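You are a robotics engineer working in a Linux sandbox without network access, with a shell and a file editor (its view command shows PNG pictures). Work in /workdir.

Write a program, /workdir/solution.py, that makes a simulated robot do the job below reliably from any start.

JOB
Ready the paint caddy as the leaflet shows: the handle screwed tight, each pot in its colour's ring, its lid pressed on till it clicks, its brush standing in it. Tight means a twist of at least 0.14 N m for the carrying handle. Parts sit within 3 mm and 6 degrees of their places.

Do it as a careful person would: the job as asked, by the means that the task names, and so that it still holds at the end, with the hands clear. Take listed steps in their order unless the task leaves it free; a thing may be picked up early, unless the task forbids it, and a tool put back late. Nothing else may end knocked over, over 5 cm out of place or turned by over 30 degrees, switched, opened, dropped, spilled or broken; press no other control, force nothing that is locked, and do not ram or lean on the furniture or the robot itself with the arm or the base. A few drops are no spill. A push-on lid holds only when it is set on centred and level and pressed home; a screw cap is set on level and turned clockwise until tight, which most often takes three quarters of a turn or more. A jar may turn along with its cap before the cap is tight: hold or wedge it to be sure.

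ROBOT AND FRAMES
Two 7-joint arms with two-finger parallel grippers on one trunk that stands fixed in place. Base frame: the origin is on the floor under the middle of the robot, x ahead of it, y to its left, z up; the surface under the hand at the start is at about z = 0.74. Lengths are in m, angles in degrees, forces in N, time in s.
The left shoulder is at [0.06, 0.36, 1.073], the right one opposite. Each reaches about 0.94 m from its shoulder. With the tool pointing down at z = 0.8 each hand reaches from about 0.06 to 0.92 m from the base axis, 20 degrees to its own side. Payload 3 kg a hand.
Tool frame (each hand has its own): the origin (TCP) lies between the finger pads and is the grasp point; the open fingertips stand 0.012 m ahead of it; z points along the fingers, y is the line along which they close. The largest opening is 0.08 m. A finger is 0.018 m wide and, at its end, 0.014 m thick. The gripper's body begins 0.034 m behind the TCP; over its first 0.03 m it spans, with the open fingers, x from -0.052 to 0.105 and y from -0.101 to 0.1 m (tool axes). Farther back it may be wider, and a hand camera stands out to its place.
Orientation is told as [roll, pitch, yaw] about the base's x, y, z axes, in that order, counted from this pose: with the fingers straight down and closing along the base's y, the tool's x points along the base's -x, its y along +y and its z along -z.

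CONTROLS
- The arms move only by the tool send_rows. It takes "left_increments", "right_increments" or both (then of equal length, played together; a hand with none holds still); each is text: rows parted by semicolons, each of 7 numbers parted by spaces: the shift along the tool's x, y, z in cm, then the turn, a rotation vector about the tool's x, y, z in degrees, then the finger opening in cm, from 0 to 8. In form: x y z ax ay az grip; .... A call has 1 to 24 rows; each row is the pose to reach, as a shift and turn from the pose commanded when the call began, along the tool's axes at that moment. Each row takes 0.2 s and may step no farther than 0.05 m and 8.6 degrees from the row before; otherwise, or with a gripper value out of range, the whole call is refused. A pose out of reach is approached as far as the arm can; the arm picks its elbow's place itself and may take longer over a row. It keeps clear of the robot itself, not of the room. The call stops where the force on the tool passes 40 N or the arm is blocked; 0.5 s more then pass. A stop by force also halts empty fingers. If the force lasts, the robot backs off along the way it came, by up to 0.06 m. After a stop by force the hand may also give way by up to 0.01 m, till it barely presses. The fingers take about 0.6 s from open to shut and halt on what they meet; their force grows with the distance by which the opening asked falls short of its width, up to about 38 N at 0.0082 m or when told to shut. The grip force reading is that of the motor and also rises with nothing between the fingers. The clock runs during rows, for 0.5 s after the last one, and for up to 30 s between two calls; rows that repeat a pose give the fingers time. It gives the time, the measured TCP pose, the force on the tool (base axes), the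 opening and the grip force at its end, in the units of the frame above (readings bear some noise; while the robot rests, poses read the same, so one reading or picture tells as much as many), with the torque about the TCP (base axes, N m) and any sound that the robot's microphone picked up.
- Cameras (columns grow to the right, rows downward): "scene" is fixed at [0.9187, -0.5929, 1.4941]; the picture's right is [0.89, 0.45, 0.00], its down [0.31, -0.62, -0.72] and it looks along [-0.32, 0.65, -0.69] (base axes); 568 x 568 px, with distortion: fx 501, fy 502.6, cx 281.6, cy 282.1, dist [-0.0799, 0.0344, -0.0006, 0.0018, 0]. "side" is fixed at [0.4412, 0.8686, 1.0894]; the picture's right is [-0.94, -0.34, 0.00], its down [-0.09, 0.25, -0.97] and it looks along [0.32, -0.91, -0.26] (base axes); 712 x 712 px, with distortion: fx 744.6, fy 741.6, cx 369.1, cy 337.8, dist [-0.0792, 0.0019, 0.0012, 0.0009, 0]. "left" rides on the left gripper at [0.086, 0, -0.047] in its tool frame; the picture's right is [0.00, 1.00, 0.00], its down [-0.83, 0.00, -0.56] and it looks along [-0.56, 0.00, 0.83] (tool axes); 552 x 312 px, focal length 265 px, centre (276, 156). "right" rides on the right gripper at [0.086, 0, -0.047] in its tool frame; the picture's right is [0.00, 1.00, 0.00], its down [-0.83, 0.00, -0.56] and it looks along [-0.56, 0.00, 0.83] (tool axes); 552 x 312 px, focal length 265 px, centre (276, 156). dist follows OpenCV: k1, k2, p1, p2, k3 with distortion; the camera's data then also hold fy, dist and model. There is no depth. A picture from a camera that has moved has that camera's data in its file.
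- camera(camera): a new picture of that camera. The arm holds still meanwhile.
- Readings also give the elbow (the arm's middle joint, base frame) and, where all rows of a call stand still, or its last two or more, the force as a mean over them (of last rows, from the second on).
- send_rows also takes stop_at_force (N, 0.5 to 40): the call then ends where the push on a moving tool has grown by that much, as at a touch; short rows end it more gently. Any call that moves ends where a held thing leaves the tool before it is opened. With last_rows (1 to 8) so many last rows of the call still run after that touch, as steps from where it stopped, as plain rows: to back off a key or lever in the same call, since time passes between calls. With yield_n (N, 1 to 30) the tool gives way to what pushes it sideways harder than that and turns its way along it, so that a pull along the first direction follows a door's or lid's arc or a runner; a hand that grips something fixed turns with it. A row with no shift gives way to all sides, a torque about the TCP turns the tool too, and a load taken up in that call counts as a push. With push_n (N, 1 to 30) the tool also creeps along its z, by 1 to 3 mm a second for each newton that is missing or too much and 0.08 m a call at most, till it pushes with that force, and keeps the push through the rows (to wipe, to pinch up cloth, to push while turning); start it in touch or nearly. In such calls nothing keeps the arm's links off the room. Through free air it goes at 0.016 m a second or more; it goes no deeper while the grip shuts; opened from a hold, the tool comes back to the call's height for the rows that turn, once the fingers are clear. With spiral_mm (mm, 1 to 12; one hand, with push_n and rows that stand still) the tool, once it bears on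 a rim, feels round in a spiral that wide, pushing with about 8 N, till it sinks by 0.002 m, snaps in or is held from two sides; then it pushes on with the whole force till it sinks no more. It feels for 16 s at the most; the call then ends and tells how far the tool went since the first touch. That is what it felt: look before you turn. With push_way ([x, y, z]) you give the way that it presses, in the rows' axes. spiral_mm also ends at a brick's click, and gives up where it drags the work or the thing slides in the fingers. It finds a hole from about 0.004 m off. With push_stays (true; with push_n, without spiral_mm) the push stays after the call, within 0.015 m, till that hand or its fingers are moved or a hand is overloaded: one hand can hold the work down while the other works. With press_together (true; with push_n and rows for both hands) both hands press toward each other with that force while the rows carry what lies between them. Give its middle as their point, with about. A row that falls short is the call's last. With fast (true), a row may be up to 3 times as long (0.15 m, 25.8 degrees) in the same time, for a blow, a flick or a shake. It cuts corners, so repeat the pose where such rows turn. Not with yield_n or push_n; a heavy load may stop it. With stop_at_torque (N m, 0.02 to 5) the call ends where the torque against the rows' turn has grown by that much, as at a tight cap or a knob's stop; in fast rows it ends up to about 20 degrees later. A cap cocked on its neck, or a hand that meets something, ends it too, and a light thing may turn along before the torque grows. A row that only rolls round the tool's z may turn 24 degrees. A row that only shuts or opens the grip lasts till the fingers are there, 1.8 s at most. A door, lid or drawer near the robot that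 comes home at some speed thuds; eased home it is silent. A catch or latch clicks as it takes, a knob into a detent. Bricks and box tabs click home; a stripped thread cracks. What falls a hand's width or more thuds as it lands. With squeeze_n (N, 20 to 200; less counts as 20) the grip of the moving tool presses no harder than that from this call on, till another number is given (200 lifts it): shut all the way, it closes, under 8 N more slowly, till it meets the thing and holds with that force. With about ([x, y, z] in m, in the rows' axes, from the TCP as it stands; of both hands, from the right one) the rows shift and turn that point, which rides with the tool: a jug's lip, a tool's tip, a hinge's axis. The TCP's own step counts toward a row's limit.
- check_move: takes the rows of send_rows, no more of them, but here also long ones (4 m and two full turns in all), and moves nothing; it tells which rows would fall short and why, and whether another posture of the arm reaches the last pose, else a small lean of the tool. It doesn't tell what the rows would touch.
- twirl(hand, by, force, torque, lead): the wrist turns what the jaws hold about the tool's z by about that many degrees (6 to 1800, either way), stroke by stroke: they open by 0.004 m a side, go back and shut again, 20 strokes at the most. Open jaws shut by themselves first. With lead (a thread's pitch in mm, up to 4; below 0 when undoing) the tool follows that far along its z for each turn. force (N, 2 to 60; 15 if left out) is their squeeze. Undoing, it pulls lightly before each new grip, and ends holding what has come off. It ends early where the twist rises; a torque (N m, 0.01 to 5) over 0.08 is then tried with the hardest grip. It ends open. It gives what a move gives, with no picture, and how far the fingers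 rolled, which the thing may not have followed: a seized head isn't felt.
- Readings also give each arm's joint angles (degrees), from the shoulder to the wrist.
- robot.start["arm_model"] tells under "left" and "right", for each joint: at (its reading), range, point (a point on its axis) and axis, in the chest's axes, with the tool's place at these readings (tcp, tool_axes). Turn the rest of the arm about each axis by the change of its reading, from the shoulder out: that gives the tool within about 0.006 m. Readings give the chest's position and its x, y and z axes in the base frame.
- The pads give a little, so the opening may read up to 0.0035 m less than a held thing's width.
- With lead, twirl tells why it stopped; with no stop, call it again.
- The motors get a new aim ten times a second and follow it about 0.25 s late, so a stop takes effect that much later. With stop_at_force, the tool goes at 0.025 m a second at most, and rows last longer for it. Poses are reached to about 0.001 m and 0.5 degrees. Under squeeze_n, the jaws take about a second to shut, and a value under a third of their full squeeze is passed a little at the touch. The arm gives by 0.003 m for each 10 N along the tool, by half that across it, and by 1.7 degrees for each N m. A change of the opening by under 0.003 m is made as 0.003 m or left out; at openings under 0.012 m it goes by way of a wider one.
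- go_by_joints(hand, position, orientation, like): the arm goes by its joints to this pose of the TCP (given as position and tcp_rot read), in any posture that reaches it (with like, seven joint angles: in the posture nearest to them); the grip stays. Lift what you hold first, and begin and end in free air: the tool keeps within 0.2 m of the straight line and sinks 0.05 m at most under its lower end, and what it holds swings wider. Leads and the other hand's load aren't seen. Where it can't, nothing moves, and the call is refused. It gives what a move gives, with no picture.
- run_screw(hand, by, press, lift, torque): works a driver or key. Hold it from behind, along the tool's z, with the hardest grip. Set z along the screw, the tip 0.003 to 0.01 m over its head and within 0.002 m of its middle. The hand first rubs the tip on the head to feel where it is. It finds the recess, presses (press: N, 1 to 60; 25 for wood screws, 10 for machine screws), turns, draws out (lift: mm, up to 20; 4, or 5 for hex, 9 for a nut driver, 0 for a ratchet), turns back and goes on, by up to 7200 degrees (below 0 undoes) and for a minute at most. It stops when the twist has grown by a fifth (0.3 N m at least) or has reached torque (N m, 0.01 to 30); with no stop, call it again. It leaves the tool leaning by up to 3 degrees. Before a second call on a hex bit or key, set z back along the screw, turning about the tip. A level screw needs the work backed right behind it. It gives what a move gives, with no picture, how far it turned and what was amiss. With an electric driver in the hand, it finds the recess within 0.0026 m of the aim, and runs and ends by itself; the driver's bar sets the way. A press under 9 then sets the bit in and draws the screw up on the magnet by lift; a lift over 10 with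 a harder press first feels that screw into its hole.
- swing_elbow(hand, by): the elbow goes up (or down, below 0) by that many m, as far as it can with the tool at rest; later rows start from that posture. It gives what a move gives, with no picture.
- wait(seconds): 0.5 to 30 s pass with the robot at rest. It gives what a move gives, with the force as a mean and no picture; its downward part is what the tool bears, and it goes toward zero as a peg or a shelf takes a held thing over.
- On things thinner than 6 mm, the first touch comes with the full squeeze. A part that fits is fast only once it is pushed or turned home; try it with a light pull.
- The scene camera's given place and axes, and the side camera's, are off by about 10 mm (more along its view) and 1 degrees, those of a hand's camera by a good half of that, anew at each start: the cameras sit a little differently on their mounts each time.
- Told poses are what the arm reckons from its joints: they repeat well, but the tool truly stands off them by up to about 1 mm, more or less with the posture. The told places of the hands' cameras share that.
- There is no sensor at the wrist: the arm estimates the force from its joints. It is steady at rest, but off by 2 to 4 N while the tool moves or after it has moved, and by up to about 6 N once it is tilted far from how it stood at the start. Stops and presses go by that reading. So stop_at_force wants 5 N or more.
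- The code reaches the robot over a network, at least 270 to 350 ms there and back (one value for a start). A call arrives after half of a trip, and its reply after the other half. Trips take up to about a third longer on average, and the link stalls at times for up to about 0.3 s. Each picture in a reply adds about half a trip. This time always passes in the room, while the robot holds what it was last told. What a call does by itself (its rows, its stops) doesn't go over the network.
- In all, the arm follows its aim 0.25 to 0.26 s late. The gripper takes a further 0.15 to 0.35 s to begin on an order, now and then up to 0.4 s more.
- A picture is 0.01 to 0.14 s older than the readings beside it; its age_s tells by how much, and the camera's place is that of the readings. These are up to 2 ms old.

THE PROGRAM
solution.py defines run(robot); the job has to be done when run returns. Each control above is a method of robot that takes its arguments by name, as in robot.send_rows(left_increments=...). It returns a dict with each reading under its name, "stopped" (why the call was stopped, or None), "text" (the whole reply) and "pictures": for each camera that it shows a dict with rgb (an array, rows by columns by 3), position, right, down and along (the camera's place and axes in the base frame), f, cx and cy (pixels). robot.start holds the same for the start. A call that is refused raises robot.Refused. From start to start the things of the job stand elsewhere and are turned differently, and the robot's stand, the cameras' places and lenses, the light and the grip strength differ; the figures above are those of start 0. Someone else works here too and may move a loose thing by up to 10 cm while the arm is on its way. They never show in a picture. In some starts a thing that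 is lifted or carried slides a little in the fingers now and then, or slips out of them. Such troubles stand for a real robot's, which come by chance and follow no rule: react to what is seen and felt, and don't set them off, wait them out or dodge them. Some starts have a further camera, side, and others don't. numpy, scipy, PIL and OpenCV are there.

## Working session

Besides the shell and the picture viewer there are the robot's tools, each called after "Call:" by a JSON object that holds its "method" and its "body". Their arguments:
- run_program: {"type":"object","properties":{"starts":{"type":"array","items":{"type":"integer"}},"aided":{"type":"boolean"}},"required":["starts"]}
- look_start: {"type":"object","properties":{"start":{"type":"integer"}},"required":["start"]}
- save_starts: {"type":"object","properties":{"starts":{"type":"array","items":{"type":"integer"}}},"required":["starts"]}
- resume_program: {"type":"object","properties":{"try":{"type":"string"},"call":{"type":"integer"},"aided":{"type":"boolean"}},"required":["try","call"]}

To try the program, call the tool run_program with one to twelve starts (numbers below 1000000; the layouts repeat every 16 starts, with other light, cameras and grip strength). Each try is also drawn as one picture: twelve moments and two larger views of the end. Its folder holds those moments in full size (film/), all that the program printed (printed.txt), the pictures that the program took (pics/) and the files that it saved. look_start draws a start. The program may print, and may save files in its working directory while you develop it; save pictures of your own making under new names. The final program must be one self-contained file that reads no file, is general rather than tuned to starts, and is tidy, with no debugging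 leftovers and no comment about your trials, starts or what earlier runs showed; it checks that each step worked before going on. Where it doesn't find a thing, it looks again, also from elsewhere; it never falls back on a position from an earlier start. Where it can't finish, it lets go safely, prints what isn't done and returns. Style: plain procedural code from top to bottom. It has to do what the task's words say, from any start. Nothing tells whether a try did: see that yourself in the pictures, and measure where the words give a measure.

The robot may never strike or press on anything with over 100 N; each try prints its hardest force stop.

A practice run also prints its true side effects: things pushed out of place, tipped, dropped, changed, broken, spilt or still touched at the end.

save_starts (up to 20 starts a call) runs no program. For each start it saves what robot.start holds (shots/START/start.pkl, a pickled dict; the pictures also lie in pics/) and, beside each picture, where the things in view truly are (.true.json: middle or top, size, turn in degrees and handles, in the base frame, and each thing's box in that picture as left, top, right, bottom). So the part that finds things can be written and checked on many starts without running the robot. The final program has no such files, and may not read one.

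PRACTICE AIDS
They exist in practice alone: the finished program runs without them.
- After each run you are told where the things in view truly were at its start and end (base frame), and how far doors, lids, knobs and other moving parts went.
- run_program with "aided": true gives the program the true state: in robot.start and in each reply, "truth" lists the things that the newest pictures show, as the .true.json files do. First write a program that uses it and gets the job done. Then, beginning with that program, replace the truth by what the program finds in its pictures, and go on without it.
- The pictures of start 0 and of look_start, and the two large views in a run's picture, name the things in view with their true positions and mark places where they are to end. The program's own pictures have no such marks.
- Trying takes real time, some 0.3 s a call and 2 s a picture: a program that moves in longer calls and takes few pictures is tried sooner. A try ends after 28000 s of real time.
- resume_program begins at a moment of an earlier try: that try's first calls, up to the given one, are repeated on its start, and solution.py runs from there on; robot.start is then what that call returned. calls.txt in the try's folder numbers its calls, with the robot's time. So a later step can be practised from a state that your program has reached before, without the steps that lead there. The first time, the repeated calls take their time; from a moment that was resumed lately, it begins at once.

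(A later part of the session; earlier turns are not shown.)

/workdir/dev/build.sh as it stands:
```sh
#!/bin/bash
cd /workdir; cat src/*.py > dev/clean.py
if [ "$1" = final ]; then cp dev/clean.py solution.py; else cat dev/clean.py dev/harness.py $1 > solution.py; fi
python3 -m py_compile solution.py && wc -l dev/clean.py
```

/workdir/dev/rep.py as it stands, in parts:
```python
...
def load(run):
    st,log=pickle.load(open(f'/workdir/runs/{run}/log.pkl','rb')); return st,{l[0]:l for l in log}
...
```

```bash
cd /workdir && awk '/^===== \(.brush., .yellow/{f=1} f{print}' runs/027_start1019/full.txt | cut -c1-230 | head -60; awk '/^===== \(.pot., .blue/{f=1} f{print} /^===== \(.pot., .yellow/{if(f)exit}' runs/027_start1020/full.txt | cut -c1-230
```

```text
===== ('brush', 'yellow') real 795
  plan 0.7s ('left', array([  0.69 ,  -0.19 ,   0.865,   0.   , -20.   , -30.   ]), 0.12, None)
  #324 r n=24  t=572 p=417.8 -679.5 1037.8 r=0.0 -0.1 -20.0 F=0.0 1.2 1.5 Tz=-0.04 o=25.0/0 
  #326 l n=24  t=578 p=690.3 -189.5 969.9 r=0.1 -19.8 -30.0 F=0.6 1.1 -0.4 Tz=0.11 o=30.9/0 
  #327 l n=2  t=580 p=690.5 -189.2 920.2 r=0.0 -19.8 -29.9 F=0.1 1.2 -0.1 Tz=0.04 o=30.9/0 
  #328 picture left
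  see ok 0.97 n 97 yellow brush foot 689.7 -188.5 744.0 ax 0.1 0.1 s0.81 | true 690 -188 811 tilt 0 err -0.3 -0.4 0.5
  #329 l n=1  t=581 p=690.2 -189.3 902.2 r=0.2 -20.3 -30.0 F=0.6 1.4 -0.7 Tz=-0.06 o=30.9/0 
  #330 l n=2 _force=8 t=584 p=690.2 -189.4 862.1 r=0.0 -19.8 -29.9 F=0.5 1.4 0.6 Tz=0.07 o=30.9/0 
  #331 l n=1 eeze_n=200 t=585 p=690.3 -189.4 862.2 r=0.0 -19.8 -29.9 F=0.6 1.4 0.5 Tz=0.07 o=12.2/36 
  #332 picture left
  held 0.89 n 129 in hand 40.8 -0.2 112.2 slant -20.3 yellow brush foot 690.2 -189.4 744.1 ax -0.1 -0.1 s0.81 | true 690 -188 812 tilt 1 err 0.1 -1.5 -0.4
  #333 l n=4  t=587 p=690.5 -188.5 942.7 r=0.0 -19.8 -29.9 F=0.0 1.4 0.2 Tz=0.10 o=12.2/36 
  #335 l n=19  t=592 p=691.9 226.4 949.0 r=-0.1 -20.5 -30.2 F=-0.9 0.6 0.8 Tz=0.23 o=12.2/36 
  #336 picture left
  load share 0.89 n 127 in hand 40.8 -0.2 112.2 slant -20.3 y -0.0 yellow brush foot 692.8 225.5 831.1 ax -0.6 0.4 s0.81 | true 691 227 898 tilt 0 err 1.1 -1.0 0.6
  see ok 0.91 n 136 stud 719.7 170.4 771.5 yaw 27.79
  see ok 0.85 n 54 yellow lid foot 690.9 225.2 801.1 ax -0.0 -0.0 s0.87 | true 691 226 810 tilt 0 err -0.1 -0.8 2.1
  #337 l n=1  t=594 p=690.8 225.9 949.9 r=-0.3 -20.0 -30.1 F=0.2 1.7 -1.0 Tz=0.08 o=12.2/36 
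  #338 l n=24 _force=6 t=598 p=691.0 225.9 903.9 r=-0.3 -20.0 -30.1 F=-0.1 0.3 0.7 Tz=0.20 o=12.2/36 STOP 
  touched at 28.4
  #339 l n=1  t=599 p=691.0 225.8 908.3 r=-0.3 -20.0 -30.1 F=0.2 0.7 -0.1 Tz=0.02 o=12.2/37 
  #340 l n=1  t=600 p=689.9 226.0 907.9 r=-0.3 -20.0 -30.1 F=0.3 0.1 -0.2 Tz=0.08 o=12.2/36 
  #341 l n=13 _force=6 t=602 p=689.8 225.9 903.6 r=-0.3 -19.9 -30.1 F=0.2 1.2 0.4 Tz=0.03 o=12.2/36 STOP 
  touched at 28.1
  #342 l n=1  t=602 p=689.9 225.9 908.2 r=-0.3 -20.0 -30.1 F=0.5 0.4 -0.9 Tz=0.01 o=12.2/36 
  #343 l n=1  t=604 p=692.2 224.0 908.4 r=-0.3 -20.0 -30.1 F=0.9 2.0 -1.1 Tz=0.02 o=12.2/36 
  #344 l n=13 _force=6 t=605 p=692.5 223.7 908.1 r=-0.3 -20.0 -30.1 F=-0.1 1.2 -1.2 Tz=0.08 o=12.2/36 STOP 
  touched at 32.6
  #345 l n=1  t=606 p=692.8 224.5 912.0 r=-0.3 -20.0 -30.1 F=1.0 0.5 0.3 Tz=0.11 o=12.2/36 
  #346 l n=1  t=607 p=692.4 226.4 911.6 r=-0.3 -20.0 -30.1 F=-0.3 1.4 -0.2 Tz=0.15 o=12.2/36 
  #347 l n=15 _force=6 t=609 p=692.1 226.4 903.2 r=-0.3 -20.0 -30.1 F=-0.2 0.8 -0.3 Tz=0.13 o=12.2/36 STOP 
  touched at 27.7
  #348 l n=1  t=610 p=692.2 226.2 908.0 r=-0.3 -20.0 -30.1 F=0.3 1.1 -0.7 Tz=0.05 o=12.2/36 
  #349 l n=1  t=611 p=690.0 223.9 907.4 r=-0.2 -20.0 -30.1 F=1.4 1.4 -0.1 Tz=-0.03 o=12.2/36 
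  #350 l n=13 _force=6 t=614 p=690.7 224.0 874.4 r=-0.3 -20.0 -30.1 F=-0.1 1.5 0.3 Tz=0.10 o=12.2/36 STOP 
  touched at -1.1
  #351 l n=1  t=616 p=690.8 224.1 874.4 r=-0.3 -20.0 -30.1 F=0.1 1.6 0.0 Tz=0.10 o=25.2/0 
  #352 l n=3  t=617 p=689.9 223.8 929.4 r=-0.3 -20.0 -30.1 F=1.0 0.8 -0.7 Tz=0.14 o=25.2/0 
  #353 picture left
  see ok 0.97 n 152 stud 718.9 169.8 771.1 yaw 28.46
  see ok 1.00 n 45 yellow brush foot 688.7 224.5 757.6 ax -0.1 -0.0 s0.81 | true 689 225 823 tilt 0 err -0.4 -0.6 2.1
  #355 l n=14  t=622 p=689.4 145.4 965.0 r=0.0 -10.2 39.9 F=0.0 0.6 -0.6 Tz=0.12 o=25.2/0 
  #356 picture left
  #358 l n=18  t=627 p=706.0 206.0 965.9 r=0.2 -10.2 -69.9 F=-0.2 -0.5 0.2 Tz=0.13 o=25.2/0 
  #359 picture left
  checked []
  #361 l n=17  t=632 p=420.6 679.9 1041.2 r=0.4 0.3 19.8 F=-1.1 -0.1 1.4 Tz=0.13 o=25.2/0 
The paint caddy is ready.
===== ('pot', 'blue') real 270
  plan 0.6s ('left', array([   0.745,    0.53 ,    0.787,    0.   ,  -20.   , -140.   ]), 0.044, None)
  #112 l n=24  t=215 p=736.5 492.1 981.0 r=-0.1 -17.6 -116.0 F=1.2 -1.8 -1.9 Tz=0.09 o=66.6/0 
  #113 l n=8  t=217 p=743.8 528.4 843.2 r=-0.2 -20.1 -139.9 F=2.8 -0.5 -0.3 Tz=-0.05 o=66.6/0 
  #114 picture left
  see ok 0.94 n 134 blue pot foot 744.7 528.8 743.4 ax 0.1 -0.1 s0.86 | true 745 529 771 tilt 0 err -0.3 -0.2 -0.1
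  #115 l n=1  t=219 p=745.9 528.5 826.6 r=-0.2 -20.1 -139.9 F=2.2 -1.1 -2.7 Tz=0.03 o=66.6/0 
  #116 l n=2 _force=8 t=221 p=746.3 527.8 787.1 r=0.2 -19.9 -140.0 F=2.6 -1.1 -1.7 Tz=0.01 o=66.6/0 
  #117 l n=1 eeze_n=200 t=223 p=746.3 528.0 787.6 r=0.2 -19.9 -140.0 F=1.9 -0.5 -2.2 Tz=0.04 o=47.5/32 
  #118 picture left
  held 0.93 n 108 in hand 15.0 0.1 42.7 slant -20.3 blue pot foot 744.8 528.1 743.5 ax 0.1 -0.1 s0.86 | true 746 529 771 tilt 0 err -1.2 -1.0 -0.0
  #119 l n=3  t=225 p=745.9 528.7 831.7 r=0.2 -20.0 -140.0 F=1.3 -1.5 -3.5 Tz=-0.06 o=47.5/33 
  #121 l n=21  t=231 p=727.8 179.7 828.0 r=0.3 -20.1 -170.0 F=1.0 -1.3 0.0 Tz=0.01 o=47.5/32 
  #122 picture left
  load share 0.96 n 99 in hand 15.0 0.1 42.7 slant -20.3 y 0.3 blue pot foot 726.1 180.5 783.8 ax 0.3 0.0 s0.86 | true 728 181 812 tilt 0 err -1.8 -0.5 -0.7
  see ok 1.00 n 175 stud 679.9 220.7 770.0 yaw -11.02
  #123 l n=1  t=232 p=728.6 179.6 826.4 r=0.3 -20.1 -170.0 F=0.9 0.0 -0.8 Tz=0.10 o=47.5/32 
  #124 l n=13 _force=6 t=235 p=728.6 179.4 812.2 r=0.3 -20.1 -170.0 F=1.4 -1.1 -1.6 Tz=-0.07 o=47.5/32 STOP 
  touched at 16.0
  #125 l n=1  t=236 p=728.7 179.4 815.9 r=0.3 -20.1 -170.0 F=1.8 -0.6 -4.1 Tz=-0.01 o=47.5/32 
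  #126 l n=1  t=237 p=729.6 179.9 815.7 r=0.3 -20.2 -170.0 F=1.5 -0.6 -3.8 Tz=0.04 o=47.5/32 
  #127 l n=9 _force=6 t=238 p=729.6 179.7 812.8 r=0.3 -20.1 -170.0 F=0.5 -0.3 -1.6 Tz=0.09 o=47.5/32 STOP 
  touched at 16.6
  #128 l n=1  t=239 p=729.4 180.0 816.7 r=0.3 -20.1 -170.0 F=1.1 -0.6 -1.6 Tz=-0.07 o=47.5/32 
  #129 l n=1  t=240 p=727.3 178.6 817.8 r=0.4 -20.1 -170.0 F=2.6 -1.7 -1.2 Tz=-0.09 o=47.5/32 
  #130 l n=10 _force=6 t=243 p=727.3 178.9 795.7 r=0.3 -20.1 -170.0 F=1.6 -1.5 -0.7 Tz=0.01 o=47.5/31 STOP 
  touched at -0.5
  #131 l n=1  t=244 p=727.3 178.9 795.7 r=0.3 -20.1 -170.0 F=1.5 -1.8 -1.3 Tz=0.02 o=60.5/0 
  #132 l n=3  t=246 p=726.6 178.4 850.1 r=0.3 -20.1 -169.9 F=1.1 -0.8 -3.3 Tz=0.01 o=60.5/0 
  #133 picture left
  see ok 1.00 n 155 stud 680.2 220.7 770.2 yaw -11.03
  see ok 1.00 n 60 blue pot foot 726.1 179.2 751.8 ax -0.3 -0.1 s0.86 | true 727 179 779 tilt 0 err -1.1 0.1 0.3
===== ('pot', 'yellow') real 331
```

```bash
cd /workdir && dev/build.sh final && cmp solution.py dev/clean.py && grep -n "truth\|open(\|pickle\|harness" solution.py; python3 -m pyflakes solution.py 2>/dev/null; awk 'length>120' solution.py | wc -l; cp solution.py dev/final_v1.py
```

```text
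1382 dev/clean.py
0
```

Call:
{"method": "run_program", "body": {"starts": [2000,2001,2002,2003,2004,2005,2006,2007,2008,2009], "aided": false}}

```text
start 2000: the program ran to its end; ended at 614 s after 332 calls; force stops 0; side effects: none; picture: runs/028_start2000/film.png
truly, at the start (base frame, m): paint caddy block middle [0.69, 0.083, 0.762], turned 152.0 degrees; red paint pot middle [0.729, 0.407, 0.771], turned 114.0 degrees; stubby red brush middle [0.826, -0.234, 0.811], turned -88.0 degrees; yellow paint pot middle [0.675, 0.344, 0.771], turned -100.0 degrees; stubby yellow brush middle [0.676, -0.24, 0.811], turned -88.0 degrees; blue paint pot middle [0.844, 0.411, 0.771], turned -100.0 degrees; stubby blue brush middle [0.751, -0.237, 0.811], turned -88.0 degrees; carrying handle middle [0.822, 0.314, 0.819], turned 80.0 degrees; red funnel lid middle [0.747, -0.134, 0.755], turned 92.0 degrees; yellow funnel lid middle [0.662, -0.142, 0.755], turned 92.0 degrees; blue funnel lid middle [0.833, -0.134, 0.755], turned 92.0 degrees; lid and brush tray middle [0.749, -0.179, 0.764], turned -88.0 degrees; paint pot tray middle [0.751, 0.376, 0.749], turned -100.0 degrees
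truly, at the end (base frame, m): paint caddy block middle [0.696, 0.083, 0.762], turned 149.0 degrees; red paint pot middle [0.767, 0.095, 0.779], turned 114.0 degrees; stubby red brush middle [0.766, 0.095, 0.823], turned -77.0 degrees; yellow paint pot middle [0.671, 0.043, 0.779], turned -99.0 degrees; stubby yellow brush middle [0.67, 0.044, 0.823], turned -38.0 degrees; blue paint pot middle [0.673, 0.151, 0.779], turned -161.0 degrees; stubby blue brush middle [0.674, 0.151, 0.823], turned -87.0 degrees; carrying handle middle [0.704, 0.096, 0.846], turned 158.0 degrees; red funnel lid middle [0.767, 0.095, 0.81], turned 12.0 degrees; yellow funnel lid middle [0.671, 0.043, 0.81], turned 112.0 degrees; blue funnel lid middle [0.673, 0.151, 0.81], turned 103.0 degrees; purple dabber middle [0.42, 0.83, 0.765], turned -90.0 degrees; orange dabber middle [0.471, 0.919, 0.769], turned -90.0 degrees; yellow painting shirt middle [0.647, 0.858, 0.772], its own corners (two of the hem, then the upper outer ends) [[0.63, 0.812, 0.741], [0.635, 0.877, 0.741], [0.63, 0.944, 0.741], [0.688, 0.798, 0.741]], the middle of its top edge [0.64, 0.899, 0.774], 19% lying open; white tub middle [0.44, 0.95, 0.76], turned -90.0 degrees
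The paint caddy is ready.

start 2001: the program ran to its end; ended at 557 s after 312 calls; force stops 0; side effects: none; picture: runs/028_start2001/film.png
truly, at the start (base frame, m): paint caddy block middle [0.675, 0.139, 0.762], turned 152.0 degrees; red paint pot middle [0.689, 0.489, 0.771], turned 40.0 degrees; stubby red brush middle [0.787, -0.177, 0.811], turned -87.0 degrees; yellow paint pot middle [0.615, 0.394, 0.771], turned -97.0 degrees; stubby yellow brush middle [0.637, -0.185, 0.811], turned -87.0 degrees; blue paint pot middle [0.781, 0.468, 0.771], turned -97.0 degrees; stubby blue brush middle [0.712, -0.181, 0.811], turned -87.0 degrees; carrying handle middle [0.763, 0.37, 0.819], turned 83.0 degrees; red funnel lid middle [0.703, -0.12, 0.755], turned -124.0 degrees; yellow funnel lid middle [0.621, -0.087, 0.755], turned 93.0 degrees; blue funnel lid middle [0.793, -0.076, 0.755], turned 93.0 degrees; paint caddy leaflet middle [0.965, 0.13, 0.873], turned -91.0 degrees; paint pot tray middle [0.69, 0.429, 0.749], turned -97.0 degrees; lid and brush tray middle [0.709, -0.123, 0.764], turned -87.0 degrees
truly, at the end (base frame, m): paint caddy block middle [0.672, 0.14, 0.762], turned 151.0 degrees; red paint pot middle [0.742, 0.156, 0.779], turned 65.0 degrees; stubby red brush middle [0.743, 0.158, 0.823], turned 166.0 degrees; yellow paint pot middle [0.65, 0.1, 0.779], turned -117.0 degrees; stubby yellow brush middle [0.65, 0.1, 0.823], turned -87.0 degrees; blue paint pot middle [0.648, 0.208, 0.779], turned -99.0 degrees; stubby blue brush middle [0.648, 0.208, 0.823], turned -87.0 degrees; carrying handle middle [0.68, 0.154, 0.846], turned 162.0 degrees; red funnel lid middle [0.742, 0.156, 0.81], turned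 170.0 degrees; yellow funnel lid middle [0.65, 0.1, 0.81], turned 114.0 degrees; blue funnel lid middle [0.648, 0.208, 0.81], turned 113.0 degrees; purple dabber middle [0.37, 0.88, 0.765], turned -90.0 degrees; yellow painting shirt middle [0.597, 0.908, 0.772], its own corners (two of the hem, then the upper outer ends) [[0.58, 0.862, 0.741], [0.585, 0.927, 0.741], [0.58, 0.994, 0.741], [0.638, 0.847, 0.741]], the middle of its top edge [0.59, 0.949, 0.774], 19% lying open; orange dabber middle [0.421, 0.969, 0.769], turned -90.0 degrees; white tub middle [0.39, 1.0, 0.76], turned -90.0 degrees
The paint caddy is ready.

start 2002: the program ran to its end; ended at 545 s after 300 calls; force stops 0; side effects: none; picture: runs/028_start2002/film.png
truly, at the start (base frame, m): paint caddy block middle [0.657, 0.212, 0.762], turned 23.0 degrees; red paint pot middle [0.609, 0.493, 0.771], turned -14.0 degrees; stubby red brush middle [0.728, -0.122, 0.811], turned -94.0 degrees; yellow paint pot middle [0.594, 0.411, 0.771], turned -87.0 degrees; stubby yellow brush middle [0.578, -0.111, 0.811], turned -94.0 degrees; blue paint pot middle [0.745, 0.513, 0.771], turned -87.0 degrees; stubby blue brush middle [0.653, -0.117, 0.811], turned -94.0 degrees; carrying handle middle [0.744, 0.413, 0.819], turned 93.0 degrees; red funnel lid middle [0.649, -0.056, 0.755], turned 105.0 degrees; yellow funnel lid middle [0.574, -0.012, 0.755], turned 86.0 degrees; blue funnel lid middle [0.746, -0.023, 0.755], turned 86.0 degrees; lid and brush tray middle [0.657, -0.059, 0.764], turned -94.0 degrees; paint pot tray middle [0.662, 0.459, 0.749], turned -87.0 degrees; paint caddy leaflet middle [0.92, 0.226, 0.873], turned -89.0 degrees
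truly, at the end (base frame, m): paint caddy block middle [0.662, 0.213, 0.762], turned 24.0 degrees; red paint pot middle [0.633, 0.148, 0.779], turned 15.0 degrees; stubby red brush middle [0.632, 0.148, 0.823], turned -85.0 degrees; yellow paint pot middle [0.643, 0.255, 0.779], turned -68.0 degrees; stubby yellow brush middle [0.644, 0.255, 0.823], turned -94.0 degrees; blue paint pot middle [0.73, 0.192, 0.779], turned -87.0 degrees; stubby blue brush middle [0.73, 0.192, 0.823], turned -134.0 degrees; carrying handle middle [0.668, 0.198, 0.846], turned -153.0 degrees; red funnel lid middle [0.633, 0.148, 0.81], turned -175.0 degrees; yellow funnel lid middle [0.643, 0.255, 0.81], turned 85.0 degrees; blue funnel lid middle [0.73, 0.192, 0.81], turned -14.0 degrees; purple dabber middle [0.32, 0.93, 0.765], turned -90.0 degrees; yellow painting shirt middle [0.547, 0.958, 0.772], its own corners (two of the hem, then the upper outer ends) [[0.53, 0.912, 0.741], [0.535, 0.977, 0.741], [0.53, 1.044, 0.741], [0.588, 0.897, 0.741]], the middle of its top edge [0.54, 0.999, 0.774], 19% lying open; orange dabber middle [0.371, 1.019, 0.769], turned -90.0 degrees; paint pot tray middle [0.662, 0.459, 0.749], turned -87.0 degrees
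The paint caddy is ready.

start 2003: the program ran to its end; ended at 502 s after 278 calls; force stops 0; side effects: none; picture: runs/028_start2003/film.png
truly, at the start (base frame, m): paint caddy block middle [0.65, 0.186, 0.762], turned 76.0 degrees; red paint pot middle [0.665, 0.446, 0.771], turned -112.0 degrees; stubby red brush middle [0.74, -0.132, 0.811], turned -87.0 degrees; yellow paint pot middle [0.596, 0.445, 0.771], turned -87.0 degrees; stubby yellow brush middle [0.591, -0.14, 0.811], turned -87.0 degrees; blue paint pot middle [0.746, 0.546, 0.771], turned -87.0 degrees; stubby blue brush middle [0.666, -0.136, 0.811], turned -87.0 degrees; carrying handle middle [0.746, 0.446, 0.819], turned 93.0 degrees; red funnel lid middle [0.653, -0.03, 0.755], turned -74.0 degrees; yellow funnel lid middle [0.575, -0.043, 0.755], turned 93.0 degrees; blue funnel lid middle [0.746, -0.032, 0.755], turned 93.0 degrees; lid and brush tray middle [0.663, -0.078, 0.764], turned -87.0 degrees; paint caddy leaflet middle [0.915, 0.2, 0.873], turned -90.0 degrees; paint pot tray middle [0.664, 0.493, 0.749], turned -87.0 degrees
truly, at the end (base frame, m): paint caddy block middle [0.65, 0.184, 0.762], turned 74.0 degrees; red paint pot middle [0.679, 0.119, 0.779], turned -162.0 degrees; stubby red brush middle [0.679, 0.119, 0.823], turned 143.0 degrees; yellow paint pot middle [0.605, 0.196, 0.779], turned -88.0 degrees; stubby yellow brush middle [0.604, 0.196, 0.823], turned -87.0 degrees; blue paint pot middle [0.708, 0.223, 0.779], turned -88.0 degrees; stubby blue brush middle [0.708, 0.222, 0.824], turned -87.0 degrees; carrying handle middle [0.664, 0.18, 0.846], turned 174.0 degrees; red funnel lid middle [0.679, 0.119, 0.81], turned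 -134.0 degrees; yellow funnel lid middle [0.605, 0.196, 0.81], turned 83.0 degrees; blue funnel lid middle [0.708, 0.223, 0.81], turned 42.0 degrees; purple dabber middle [0.32, 0.93, 0.765], turned -90.0 degrees; yellow painting shirt middle [0.547, 0.958, 0.772], its own corners (two of the hem, then the upper outer ends) [[0.53, 0.912, 0.741], [0.535, 0.977, 0.741], [0.53, 1.044, 0.741], [0.588, 0.897, 0.741]], the middle of its top edge [0.54, 0.999, 0.774], 19% lying open; paint pot tray middle [0.664, 0.493, 0.749], turned -87.0 degrees; orange dabber middle [0.371, 1.019, 0.769], turned -90.0 degrees
The paint caddy is ready.

start 2004: the program ran to its end; ended at 589 s after 314 calls; force stops 0; side effects: none; picture: runs/028_start2004/film.png
truly, at the start (base frame, m): paint caddy block middle [0.648, 0.16, 0.762], turned -179.0 degrees; red paint pot middle [0.657, 0.466, 0.771], turned 156.0 degrees; stubby red brush middle [0.79, -0.188, 0.811], turned -90.0 degrees; yellow paint pot middle [0.645, 0.385, 0.771], turned -90.0 degrees; stubby yellow brush middle [0.64, -0.188, 0.811], turned -90.0 degrees; blue paint pot middle [0.8, 0.48, 0.771], turned -90.0 degrees; stubby blue brush middle [0.715, -0.188, 0.811], turned -90.0 degrees; carrying handle middle [0.795, 0.38, 0.819], turned 90.0 degrees; red funnel lid middle [0.708, -0.076, 0.755], turned 108.0 degrees; yellow funnel lid middle [0.629, -0.09, 0.755], turned 90.0 degrees; blue funnel lid middle [0.801, -0.088, 0.755], turned 90.0 degrees; lid and brush tray middle [0.715, -0.13, 0.764], turned -90.0 degrees; paint pot tray middle [0.715, 0.43, 0.749], turned -90.0 degrees; paint caddy leaflet middle [0.969, 0.182, 0.873], turned -89.0 degrees
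truly, at the end (base frame, m): paint caddy block middle [0.648, 0.16, 0.762], turned -178.0 degrees; red paint pot middle [0.7, 0.208, 0.779], turned 156.0 degrees; stubby red brush middle [0.699, 0.208, 0.824], turned -162.0 degrees; yellow paint pot middle [0.65, 0.114, 0.779], turned -90.0 degrees; stubby yellow brush middle [0.65, 0.113, 0.823], turned -70.0 degrees; blue paint pot middle [0.594, 0.205, 0.779], turned -91.0 degrees; stubby blue brush middle [0.594, 0.205, 0.823], turned -90.0 degrees; carrying handle middle [0.648, 0.176, 0.846], turned -79.0 degrees; red funnel lid middle [0.7, 0.208, 0.81], turned 38.0 degrees; yellow funnel lid middle [0.65, 0.114, 0.81], turned 140.0 degrees; blue funnel lid middle [0.594, 0.205, 0.81], turned 110.0 degrees; purple dabber middle [0.37, 0.88, 0.765], turned -90.0 degrees; yellow painting shirt middle [0.597, 0.908, 0.772], its own corners (two of the hem, then the upper outer ends) [[0.58, 0.862, 0.741], [0.585, 0.927, 0.741], [0.58, 0.994, 0.741], [0.638, 0.847, 0.741]], the middle of its top edge [0.59, 0.949, 0.774], 19% lying open; orange dabber middle [0.421, 0.969, 0.769], turned -90.0 degrees; white tub middle [0.39, 1.0, 0.76], turned -90.0 degrees
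red pot: it is no longer where it was
The paint caddy is ready.

start 2005: the program ran to its end; ended at 542 s after 293 calls; force stops 0; side effects: none; picture: runs/028_start2005/film.png
truly, at the start (base frame, m): paint caddy block middle [0.635, 0.111, 0.762], turned 107.0 degrees; red paint pot middle [0.611, 0.428, 0.771], turned -97.0 degrees; stubby red brush middle [0.734, -0.224, 0.811], turned -88.0 degrees; yellow paint pot middle [0.59, 0.325, 0.771], turned -86.0 degrees; stubby yellow brush middle [0.584, -0.23, 0.811], turned -88.0 degrees; blue paint pot middle [0.737, 0.432, 0.771], turned -86.0 degrees; stubby blue brush middle [0.659, -0.227, 0.811], turned -88.0 degrees; carrying handle middle [0.74, 0.332, 0.819], turned 94.0 degrees; red funnel lid middle [0.655, -0.124, 0.755], turned 92.0 degrees; yellow funnel lid middle [0.569, -0.133, 0.755], turned 92.0 degrees; blue funnel lid middle [0.741, -0.124, 0.755], turned 92.0 degrees; paint pot tray middle [0.656, 0.375, 0.749], turned -86.0 degrees; paint caddy leaflet middle [0.915, 0.1, 0.873], turned -90.0 degrees; lid and brush tray middle [0.657, -0.169, 0.764], turned -88.0 degrees
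truly, at the end (base frame, m): paint caddy block middle [0.639, 0.114, 0.762], turned 99.0 degrees; red paint pot middle [0.693, 0.068, 0.779], turned -125.0 degrees; stubby red brush middle [0.693, 0.067, 0.823], turned -87.0 degrees; yellow paint pot middle [0.594, 0.106, 0.779], turned -86.0 degrees; stubby yellow brush middle [0.594, 0.106, 0.823], turned -88.0 degrees; blue paint pot middle [0.677, 0.174, 0.779], turned -86.0 degrees; stubby blue brush middle [0.676, 0.174, 0.823], turned -117.0 degrees; carrying handle middle [0.654, 0.116, 0.846], turned -138.0 degrees; red funnel lid middle [0.693, 0.068, 0.81], turned -48.0 degrees; yellow funnel lid middle [0.594, 0.106, 0.81], turned 93.0 degrees; blue funnel lid middle [0.677, 0.174, 0.81], turned 53.0 degrees; purple dabber middle [0.32, 0.83, 0.765], turned -90.0 degrees; yellow painting shirt middle [0.547, 0.858, 0.772], its own corners (two of the hem, then the upper outer ends) [[0.53, 0.812, 0.741], [0.535, 0.877, 0.741], [0.53, 0.944, 0.741], [0.588, 0.797, 0.741]], the middle of its top edge [0.54, 0.899, 0.774], 19% lying open; orange dabber middle [0.371, 0.919, 0.769], turned -90.0 degrees; white tub middle [0.34, 0.95, 0.76], turned -90.0 degrees
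The paint caddy is ready.

start 2006: the program ran to its end; ended at 488 s after 273 calls; force stops 0; side effects: none; picture: runs/028_start2006/film.png
truly, at the start (base frame, m): paint caddy block middle [0.627, 0.159, 0.762], turned -159.0 degrees; red paint pot middle [0.661, 0.428, 0.771], turned -170.0 degrees; stubby red brush middle [0.736, -0.178, 0.811], turned -86.0 degrees; yellow paint pot middle [0.584, 0.426, 0.771], turned -93.0 degrees; stubby yellow brush middle [0.586, -0.188, 0.811], turned -86.0 degrees; blue paint pot middle [0.744, 0.512, 0.771], turned -93.0 degrees; stubby blue brush middle [0.661, -0.183, 0.811], turned -86.0 degrees; carrying handle middle [0.733, 0.413, 0.819], turned 87.0 degrees; red funnel lid middle [0.654, -0.08, 0.755], turned 94.0 degrees; yellow funnel lid middle [0.568, -0.091, 0.755], turned 94.0 degrees; blue funnel lid middle [0.74, -0.077, 0.755], turned 94.0 degrees; lid and brush tray middle [0.657, -0.125, 0.764], turned -86.0 degrees; paint pot tray middle [0.656, 0.467, 0.749], turned -93.0 degrees; paint caddy leaflet middle [0.915, 0.15, 0.873], turned -90.0 degrees
truly, at the end (base frame, m): paint caddy block middle [0.622, 0.157, 0.762], turned -161.0 degrees; red paint pot middle [0.657, 0.217, 0.779], turned 180.0 degrees; stubby red brush middle [0.657, 0.217, 0.823], turned -136.0 degrees; yellow paint pot middle [0.637, 0.112, 0.779], turned -134.0 degrees; stubby yellow brush middle [0.637, 0.112, 0.823], turned -147.0 degrees; blue paint pot middle [0.556, 0.183, 0.779], turned -96.0 degrees; stubby blue brush middle [0.555, 0.182, 0.824], turned -86.0 degrees; carrying handle middle [0.617, 0.171, 0.846], turned -165.0 degrees; red funnel lid middle [0.657, 0.217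, 0.81], turned 94.0 degrees; yellow funnel lid middle [0.637, 0.112, 0.81], turned 34.0 degrees; blue funnel lid middle [0.556, 0.183, 0.81], turned 73.0 degrees; paint pot tray middle [0.656, 0.467, 0.749], turned -93.0 degrees
The paint caddy is ready.

start 2007: the program ran to its end; ended at 594 s after 329 calls; force stops 0; side effects: none; picture: runs/028_start2007/film.png
truly, at the start (base frame, m): paint caddy block middle [0.669, 0.207, 0.762], turned 138.0 degrees; red paint pot middle [0.66, 0.523, 0.771], turned 131.0 degrees; stubby red brush middle [0.79, -0.138, 0.811], turned -90.0 degrees; yellow paint pot middle [0.645, 0.435, 0.771], turned -90.0 degrees; stubby yellow brush middle [0.64, -0.138, 0.811], turned -90.0 degrees; blue paint pot middle [0.8, 0.53, 0.771], turned -90.0 degrees; stubby blue brush middle [0.715, -0.138, 0.811], turned -90.0 degrees; carrying handle middle [0.795, 0.43, 0.819], turned 90.0 degrees; red funnel lid middle [0.715, -0.035, 0.755], turned 90.0 degrees; yellow funnel lid middle [0.629, -0.04, 0.755], turned 90.0 degrees; blue funnel lid middle [0.801, -0.038, 0.755], turned 90.0 degrees; lid and brush tray middle [0.715, -0.08, 0.764], turned -90.0 degrees
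truly, at the end (base frame, m): paint caddy block middle [0.675, 0.21, 0.762], turned 134.0 degrees; red paint pot middle [0.746, 0.204, 0.779], turned 132.0 degrees; stubby red brush middle [0.745, 0.205, 0.823], turned 170.0 degrees; yellow paint pot middle [0.642, 0.177, 0.779], turned -79.0 degrees; stubby yellow brush middle [0.642, 0.177, 0.823], turned -90.0 degrees; blue paint pot middle [0.671, 0.281, 0.779], turned -89.0 degrees; stubby blue brush middle [0.671, 0.281, 0.823], turned -89.0 degrees; carrying handle middle [0.687, 0.221, 0.846], turned -34.0 degrees; red funnel lid middle [0.746, 0.204, 0.81], turned 71.0 degrees; yellow funnel lid middle [0.642, 0.177, 0.81], turned 89.0 degrees; blue funnel lid middle [0.671, 0.281, 0.81], turned 90.0 degrees
The paint caddy is ready.

start 2008: the program ran to its end; ended at 605 s after 320 calls; force stops 0; side effects: none; picture: runs/028_start2008/film.png
truly, at the start (base frame, m): paint caddy block middle [0.745, 0.143, 0.762], turned -17.0 degrees; red paint pot middle [0.71, 0.435, 0.771], turned -179.0 degrees; stubby red brush middle [0.84, -0.238, 0.811], turned -90.0 degrees; yellow paint pot middle [0.685, 0.356, 0.771], turned -86.0 degrees; stubby yellow brush middle [0.69, -0.238, 0.811], turned -90.0 degrees; blue paint pot middle [0.834, 0.46, 0.771], turned -86.0 degrees; stubby blue brush middle [0.765, -0.238, 0.811], turned -90.0 degrees; carrying handle middle [0.835, 0.36, 0.819], turned 94.0 degrees; red funnel lid middle [0.765, -0.135, 0.755], turned 90.0 degrees; yellow funnel lid middle [0.679, -0.14, 0.755], turned 90.0 degrees; blue funnel lid middle [0.851, -0.138, 0.755], turned 90.0 degrees; paint pot tray middle [0.753, 0.405, 0.749], turned -86.0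 degrees; lid and brush tray middle [0.765, -0.18, 0.764], turned -90.0 degrees
truly, at the end (base frame, m): paint caddy block middle [0.752, 0.142, 0.762], turned -25.0 degrees; red paint pot middle [0.685, 0.123, 0.779], turned -180.0 degrees; stubby red brush middle [0.685, 0.123, 0.823], turned -90.0 degrees; yellow paint pot middle [0.772, 0.184, 0.779], turned -85.0 degrees; stubby yellow brush middle [0.772, 0.184, 0.823], turned -91.0 degrees; blue paint pot middle [0.782, 0.078, 0.779], turned -77.0 degrees; stubby blue brush middle [0.781, 0.078, 0.823], turned -109.0 degrees; carrying handle middle [0.746, 0.128, 0.846], turned -102.0 degrees; red funnel lid middle [0.685, 0.123, 0.81], turned 120.0 degrees; yellow funnel lid middle [0.772, 0.184, 0.81], turned 50.0 degrees; blue funnel lid middle [0.782, 0.078, 0.81], turned -170.0 degrees; purple dabber middle [0.42, 0.83, 0.765], turned -90.0 degrees; orange dabber middle [0.471, 0.919, 0.769], turned -90.0 degrees; yellow painting shirt middle [0.647, 0.858, 0.772], its own corners (two of the hem, then the upper outer ends) [[0.63, 0.812, 0.741], [0.635, 0.877, 0.741], [0.63, 0.944, 0.741], [0.688, 0.797, 0.741]], the middle of its top edge [0.64, 0.899, 0.774], 19% lying open; white tub middle [0.44, 0.95, 0.76], turned -90.0 degrees
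red pot: it is no longer where it was
The paint caddy is ready.

start 2009: the program ran to its end; ended at 549 s after 294 calls; force stops 0; side effects: none; picture: runs/028_start2009/film.png
truly, at the start (base frame, m): paint caddy block middle [0.667, 0.116, 0.762], turned 15.0 degrees; red paint pot middle [0.712, 0.43, 0.771], turned -74.0 degrees; stubby red brush middle [0.777, -0.229, 0.811], turned -85.0 degrees; yellow paint pot middle [0.635, 0.343, 0.771], turned -79.0 degrees; stubby yellow brush middle [0.628, -0.241, 0.811], turned -85.0 degrees; blue paint pot middle [0.768, 0.467, 0.771], turned -79.0 degrees; stubby blue brush middle [0.702, -0.235, 0.811], turned -85.0 degrees; carrying handle middle [0.783, 0.368, 0.819], turned 101.0 degrees; red funnel lid middle [0.682, -0.14, 0.755], turned 0.0 degrees; yellow funnel lid middle [0.609, -0.145, 0.755], turned 95.0 degrees; blue funnel lid middle [0.78, -0.128, 0.755], turned 95.0 degrees; paint caddy leaflet middle [0.965, 0.1, 0.873], turned -90.0 degrees; lid and brush tray middle [0.698, -0.177, 0.764], turned -85.0 degrees; paint pot tray middle [0.694, 0.401, 0.749], turned -79.0 degrees
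truly, at the end (base frame, m): paint caddy block middle [0.667, 0.116, 0.762], turned 15.0 degrees; red paint pot middle [0.627, 0.056, 0.779], turned -73.0 degrees; stubby red brush middle [0.627, 0.056, 0.823], turned -86.0 degrees; yellow paint pot middle [0.656, 0.161, 0.779], turned -80.0 degrees; stubby yellow brush middle [0.656, 0.162, 0.823], turned -84.0 degrees; blue paint pot middle [0.732, 0.085, 0.779], turned -108.0 degrees; stubby blue brush middle [0.733, 0.084, 0.823], turned -75.0 degrees; carrying handle middle [0.671, 0.101, 0.846], turned -148.0 degrees; red funnel lid middle [0.627, 0.056, 0.81], turned 31.0 degrees; yellow funnel lid middle [0.656, 0.161, 0.81], turned 95.0 degrees; blue funnel lid middle [0.732, 0.085, 0.81], turned -123.0 degrees; purple dabber middle [0.37, 0.83, 0.765], turned -90.0 degrees; orange dabber middle [0.421, 0.919, 0.769], turned -90.0 degrees; yellow painting shirt middle [0.597, 0.858, 0.772], its own corners (two of the hem, then the upper outer ends) [[0.58, 0.812, 0.741], [0.585, 0.877, 0.741], [0.58, 0.944, 0.741], [0.638, 0.797, 0.741]], the middle of its top edge [0.59, 0.899, 0.774], 19% lying open; white tub middle [0.39, 0.95, 0.76], turned -90.0 degrees
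The paint caddy is ready.
```

```bash
cd /workdir && cmp solution.py runs/028_start2000/solution.py && ls runs/028_start2000 runs/028_start2000/film && cat runs/028_start2004/printed.txt && python3 - <<'E'
import numpy as np
# block x,y,turn ; handle ; then (pot, lid, brush) for red, yellow, blue -- copied from the reply
D={2000:((.696,.083,149),(.704,.096),[(.767,.095,.767,.095,.766,.095),(.671,.043,.671,.043,.670,.044),(.673,.151,.673,.151,.674,.151)]),
2001:((.672,.140,151),(.680,.154),[(.742,.156,.742,.156,.743,.158),(.650,.100,.650,.100,.650,.100),(.648,.208,.648,.208,.648,.208)]),
2002:((.662,.213,24),(.668,.198),[(.633,.148,.633,.148,.632,.148),(.643,.255,.643,.255,.644,.255),(.730,.192,.730,.192,.730,.192)]),
2003:((.650,.184,74),(.664,.180),[(.679,.119,.679,.119,.679,.119),(.605,.196,.605,.196,.604,.196),(.708,.223,.708,.223,.708,.222)]),
2004:((.648,.160,-178),(.648,.176),[(.700,.208,.700,.208,.699,.208),(.650,.114,.650,.114,.650,.113),(.594,.205,.594,.205,.594,.205)]),
2005:((.639,.114,99),(.654,.116),[(.693,.068,.693,.068,.693,.067),(.594,.106,.594,.106,.594,.106),(.677,.174,.677,.174,.676,.174)]),
2006:((.622,.157,-161),(.617,.171),[(.657,.217,.657,.217,.657,.217),(.637,.112,.637,.112,.637,.112),(.556,.183,.556,.183,.555,.182)]),
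2007:((.675,.210,134),(.687,.221),[(.746,.204,.746,.204,.745,.205),(.642,.177,.642,.177,.642,.177),(.671,.281,.671,.281,.671,.281)]),
2008:((.752,.142,-25),(.746,.128),[(.685,.123,.685,.123,.685,.123),(.772,.184,.772,.184,.772,.184),(.782,.078,.782,.078,.781,.078)]),
2009:((.667,.116,15),(.671,.101),[(.627,.056,.627,.056,.627,.056),(.656,.161,.656,.161,.656,.162),(.732,.085,.732,.085,.733,.084)])}
for s,(b,h,P) in D.items():
    t=np.exp(1j*np.radians(b[2])); stud=complex(*b[:2])-0.0155j*t
    rings=[stud+0.062*t*np.exp(1j*np.radians(a)) for a in (210,90,330)]
    print(s,'handle %.1f'%(1e3*abs(complex(*h)-stud)),'pots',[round(1e3*abs(complex(*p[:2])-r),1) for p,r in zip(P,rings)],'lid-pot',max(round(1e3*abs(complex(*p[2:4])-complex(*p[:2])),1) for p in P),'brush-pot',max(round(1e3*abs(complex(*p[4:])-complex(*p[:2])),1) for p in P))
E
```

```text
runs/028_start2000:
calls.txt
film
film.png
pics
printed.txt
solution.py

runs/028_start2000/film:
00_0s.png
01_28s.png
02_52s.png
03_86s.png
04_113s.png
05_146s.png
06_181s.png
07_227s.png
08_290s.png
09_409s.png
10_505s.png
11_614s.png
red pot: it is no longer where it was
The paint caddy is ready.
2000 handle 0.3 pots [np.float64(1.0), np.float64(1.1), np.float64(1.0)] lid-pot 0.0 brush-pot 1.4
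2001 handle 0.7 pots [np.float64(1.4), np.float64(0.9), np.float64(1.4)] lid-pot 0.0 brush-pot 2.2
2002 handle 0.9 pots [np.float64(1.3), np.float64(0.5), np.float64(0.4)] lid-pot 0.0 brush-pot 1.0
2003 handle 0.9 pots [np.float64(1.1), np.float64(0.9), np.float64(1.5)] lid-pot 0.0 brush-pot 1.0
2004 handle 0.7 pots [np.float64(0.3), np.float64(0.6), np.float64(1.3)] lid-pot 0.0 brush-pot 1.0
2005 handle 0.5 pots [np.float64(0.4), np.float64(1.2), np.float64(0.6)] lid-pot 0.0 brush-pot 1.0
2006 handle 0.7 pots [np.float64(1.6), np.float64(1.0), np.float64(0.5)] lid-pot 0.0 brush-pot 1.4
2007 handle 0.9 pots [np.float64(0.4), np.float64(0.8), np.float64(0.2)] lid-pot 0.0 brush-pot 1.4
2008 handle 0.6 pots [np.float64(1.4), np.float64(0.4), np.float64(1.3)] lid-pot 0.0 brush-pot 1.0
2009 handle 0.0 pots [np.float64(1.2), np.float64(1.0), np.float64(1.1)] lid-pot 0.0 brush-pot 1.4
```

View /workdir/runs/028_start2004/film.png

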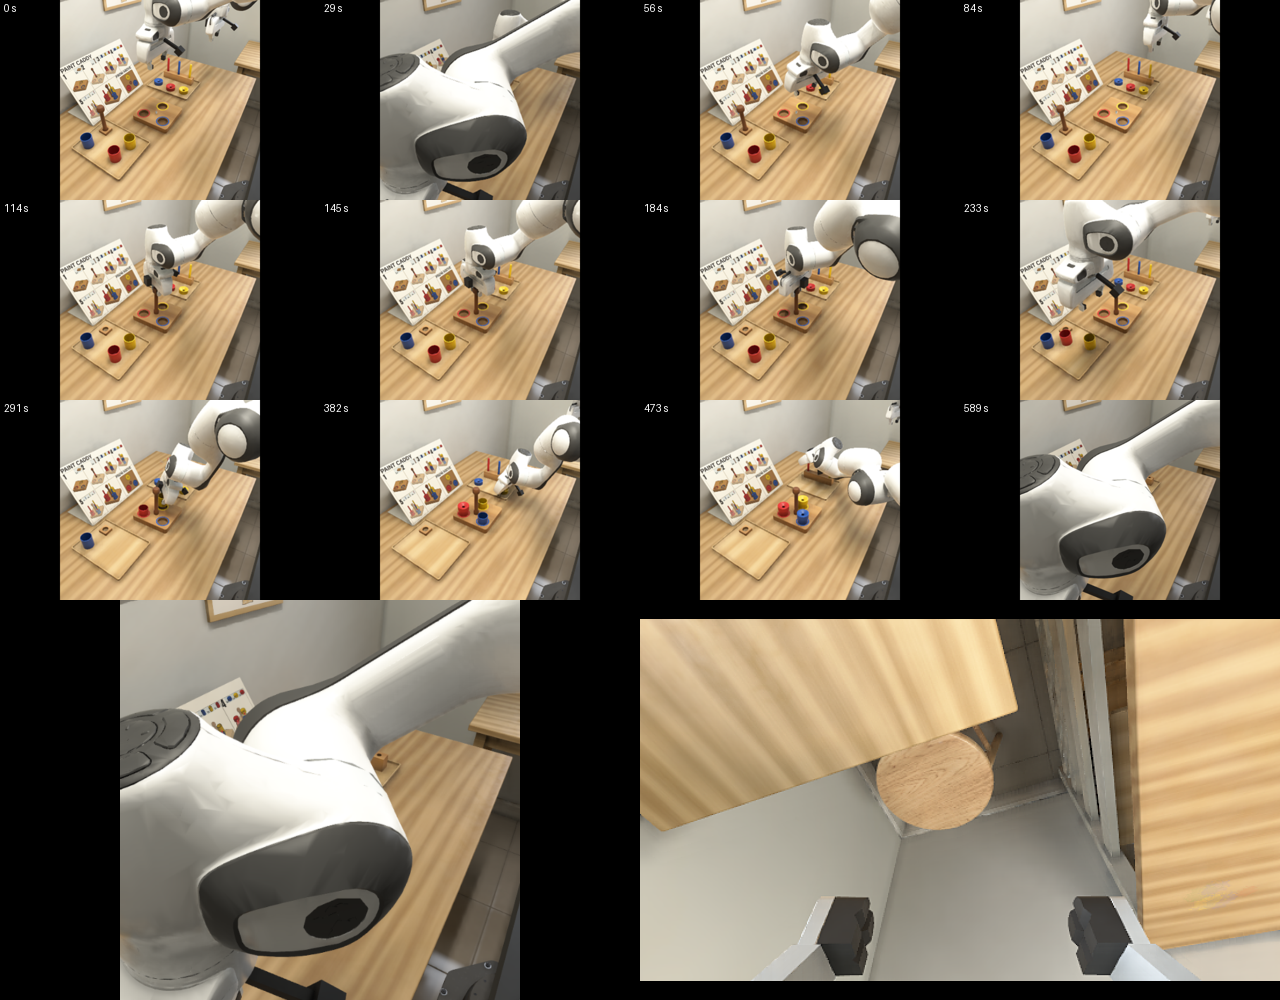

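```bash
cd /workdir && python3 - <<'E'
import glob,cv2,numpy as np
a=[];b=[]
for s in range(2000,2010):
    p=sorted(glob.glob(f'runs/028_start{s}/pics/*left.png'))[-1]
    im=cv2.imread(p)[:,100:452].copy(); cv2.putText(im,str(s),(5,20),0,0.6,(0,0,0),2); a.append(im)
    im=cv2.resize(cv2.imread(sorted(glob.glob(f'runs/028_start{s}/film/*.png'))[-1]),(300,300)); cv2.putText(im,str(s),(5,20),0,0.6,(0,0,255),2); b.append(im)
cv2.imwrite('dev/end_hand.png',np.vstack([np.hstack(a[:5]),np.hstack(a[5:])]))
cv2.imwrite('dev/end_scene.png',np.vstack([np.hstack(b[:5]),np.hstack(b[5:])]))
import pickle
for s in range(16):
    st=pickle.load(open(f'shots/{s}/start.pkl','rb'))
    print(s,{k:np.round(v['position'],2).tolist() for k,v in st['pictures'].items() if k in('scene','side')}, np.round(st['left_position'],2), np.round(st['right_position'],2))
E
```

```text
0 {'scene': [0.92, -0.59, 1.49], 'side': [0.44, 0.87, 1.09]} [0.61 0.2  1.08] [ 0.53 -0.36  1.04]
1 {'scene': [0.95, 0.51, 1.63], 'side': [0.39, 0.91, 1.14]} [0.64 0.24 1.06] [ 0.6  -0.29  1.  ]
2 {'scene': [0.86, 0.65, 1.6], 'side': [0.01, 0.71, 1.2]} [0.59 0.32 1.06] [ 0.56 -0.28  1.07]
3 {'scene': [0.64, 0.7, 1.62], 'side': [0.11, 0.84, 1.2]} [0.52 0.21 1.  ] [ 0.54 -0.21  1.1 ]
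4 {'scene': [0.75, 0.79, 1.47], 'side': [0.1, -0.52, 1.28]} [0.58 0.2  0.99] [ 0.53 -0.31  1.03]
5 {'scene': [0.73, -0.4, 1.59], 'side': [0.12, 0.72, 1.21]} [0.63 0.22 1.07] [ 0.45 -0.27  0.99]
6 {'scene': [0.84, 1.06, 1.71], 'side': [0.04, 1.2, 1.19]} [0.51 0.15 1.02] [ 0.58 -0.3   1.  ]
7 {'scene': [0.17, -0.54, 1.83], 'side': [0.04, 0.83, 1.11]} [0.6  0.26 1.01] [ 0.45 -0.73  0.99]
8 {'scene': [0.42, -0.41, 1.62], 'side': [-0.06, 1.0, 1.38]} [0.57 0.21 1.1 ] [ 0.45 -0.28  1.04]
9 {'scene': [0.76, -0.62, 1.5], 'side': [-0.01, 1.14, 1.15]} [0.57 0.17 1.08] [ 0.44 -0.33  1.04]
10 {'scene': [0.9, -0.44, 1.58], 'side': [0.38, 0.97, 1.06]} [0.58 0.21 1.  ] [ 0.53 -0.31  1.01]
11 {'scene': [0.83, 0.8, 1.46], 'side': [0.28, -0.62, 1.06]} [0.57 0.15 0.99] [ 0.64 -0.26  1.03]
12 {'scene': [0.93, 1.1, 1.64], 'side': [0.24, 0.92, 1.12]} [0.59 0.31 1.  ] [ 0.6  -0.25  1.04]
13 {'scene': [0.07, 0.66, 1.39], 'side': [0.41, -0.63, 1.14]} [0.62 0.25 1.04] [ 0.52 -0.21  1.05]
14 {'scene': [0.11, 0.58, 1.41], 'side': [-0.16, 1.44, 1.31]} [0.55 0.13 1.08] [ 0.45 -0.28  1.03]
15 {'scene': [0.08, 0.61, 1.35], 'side': [0.12, 1.17, 1.12]} [0.62 0.18 1.09] [ 0.46 -0.31  1.02]
```

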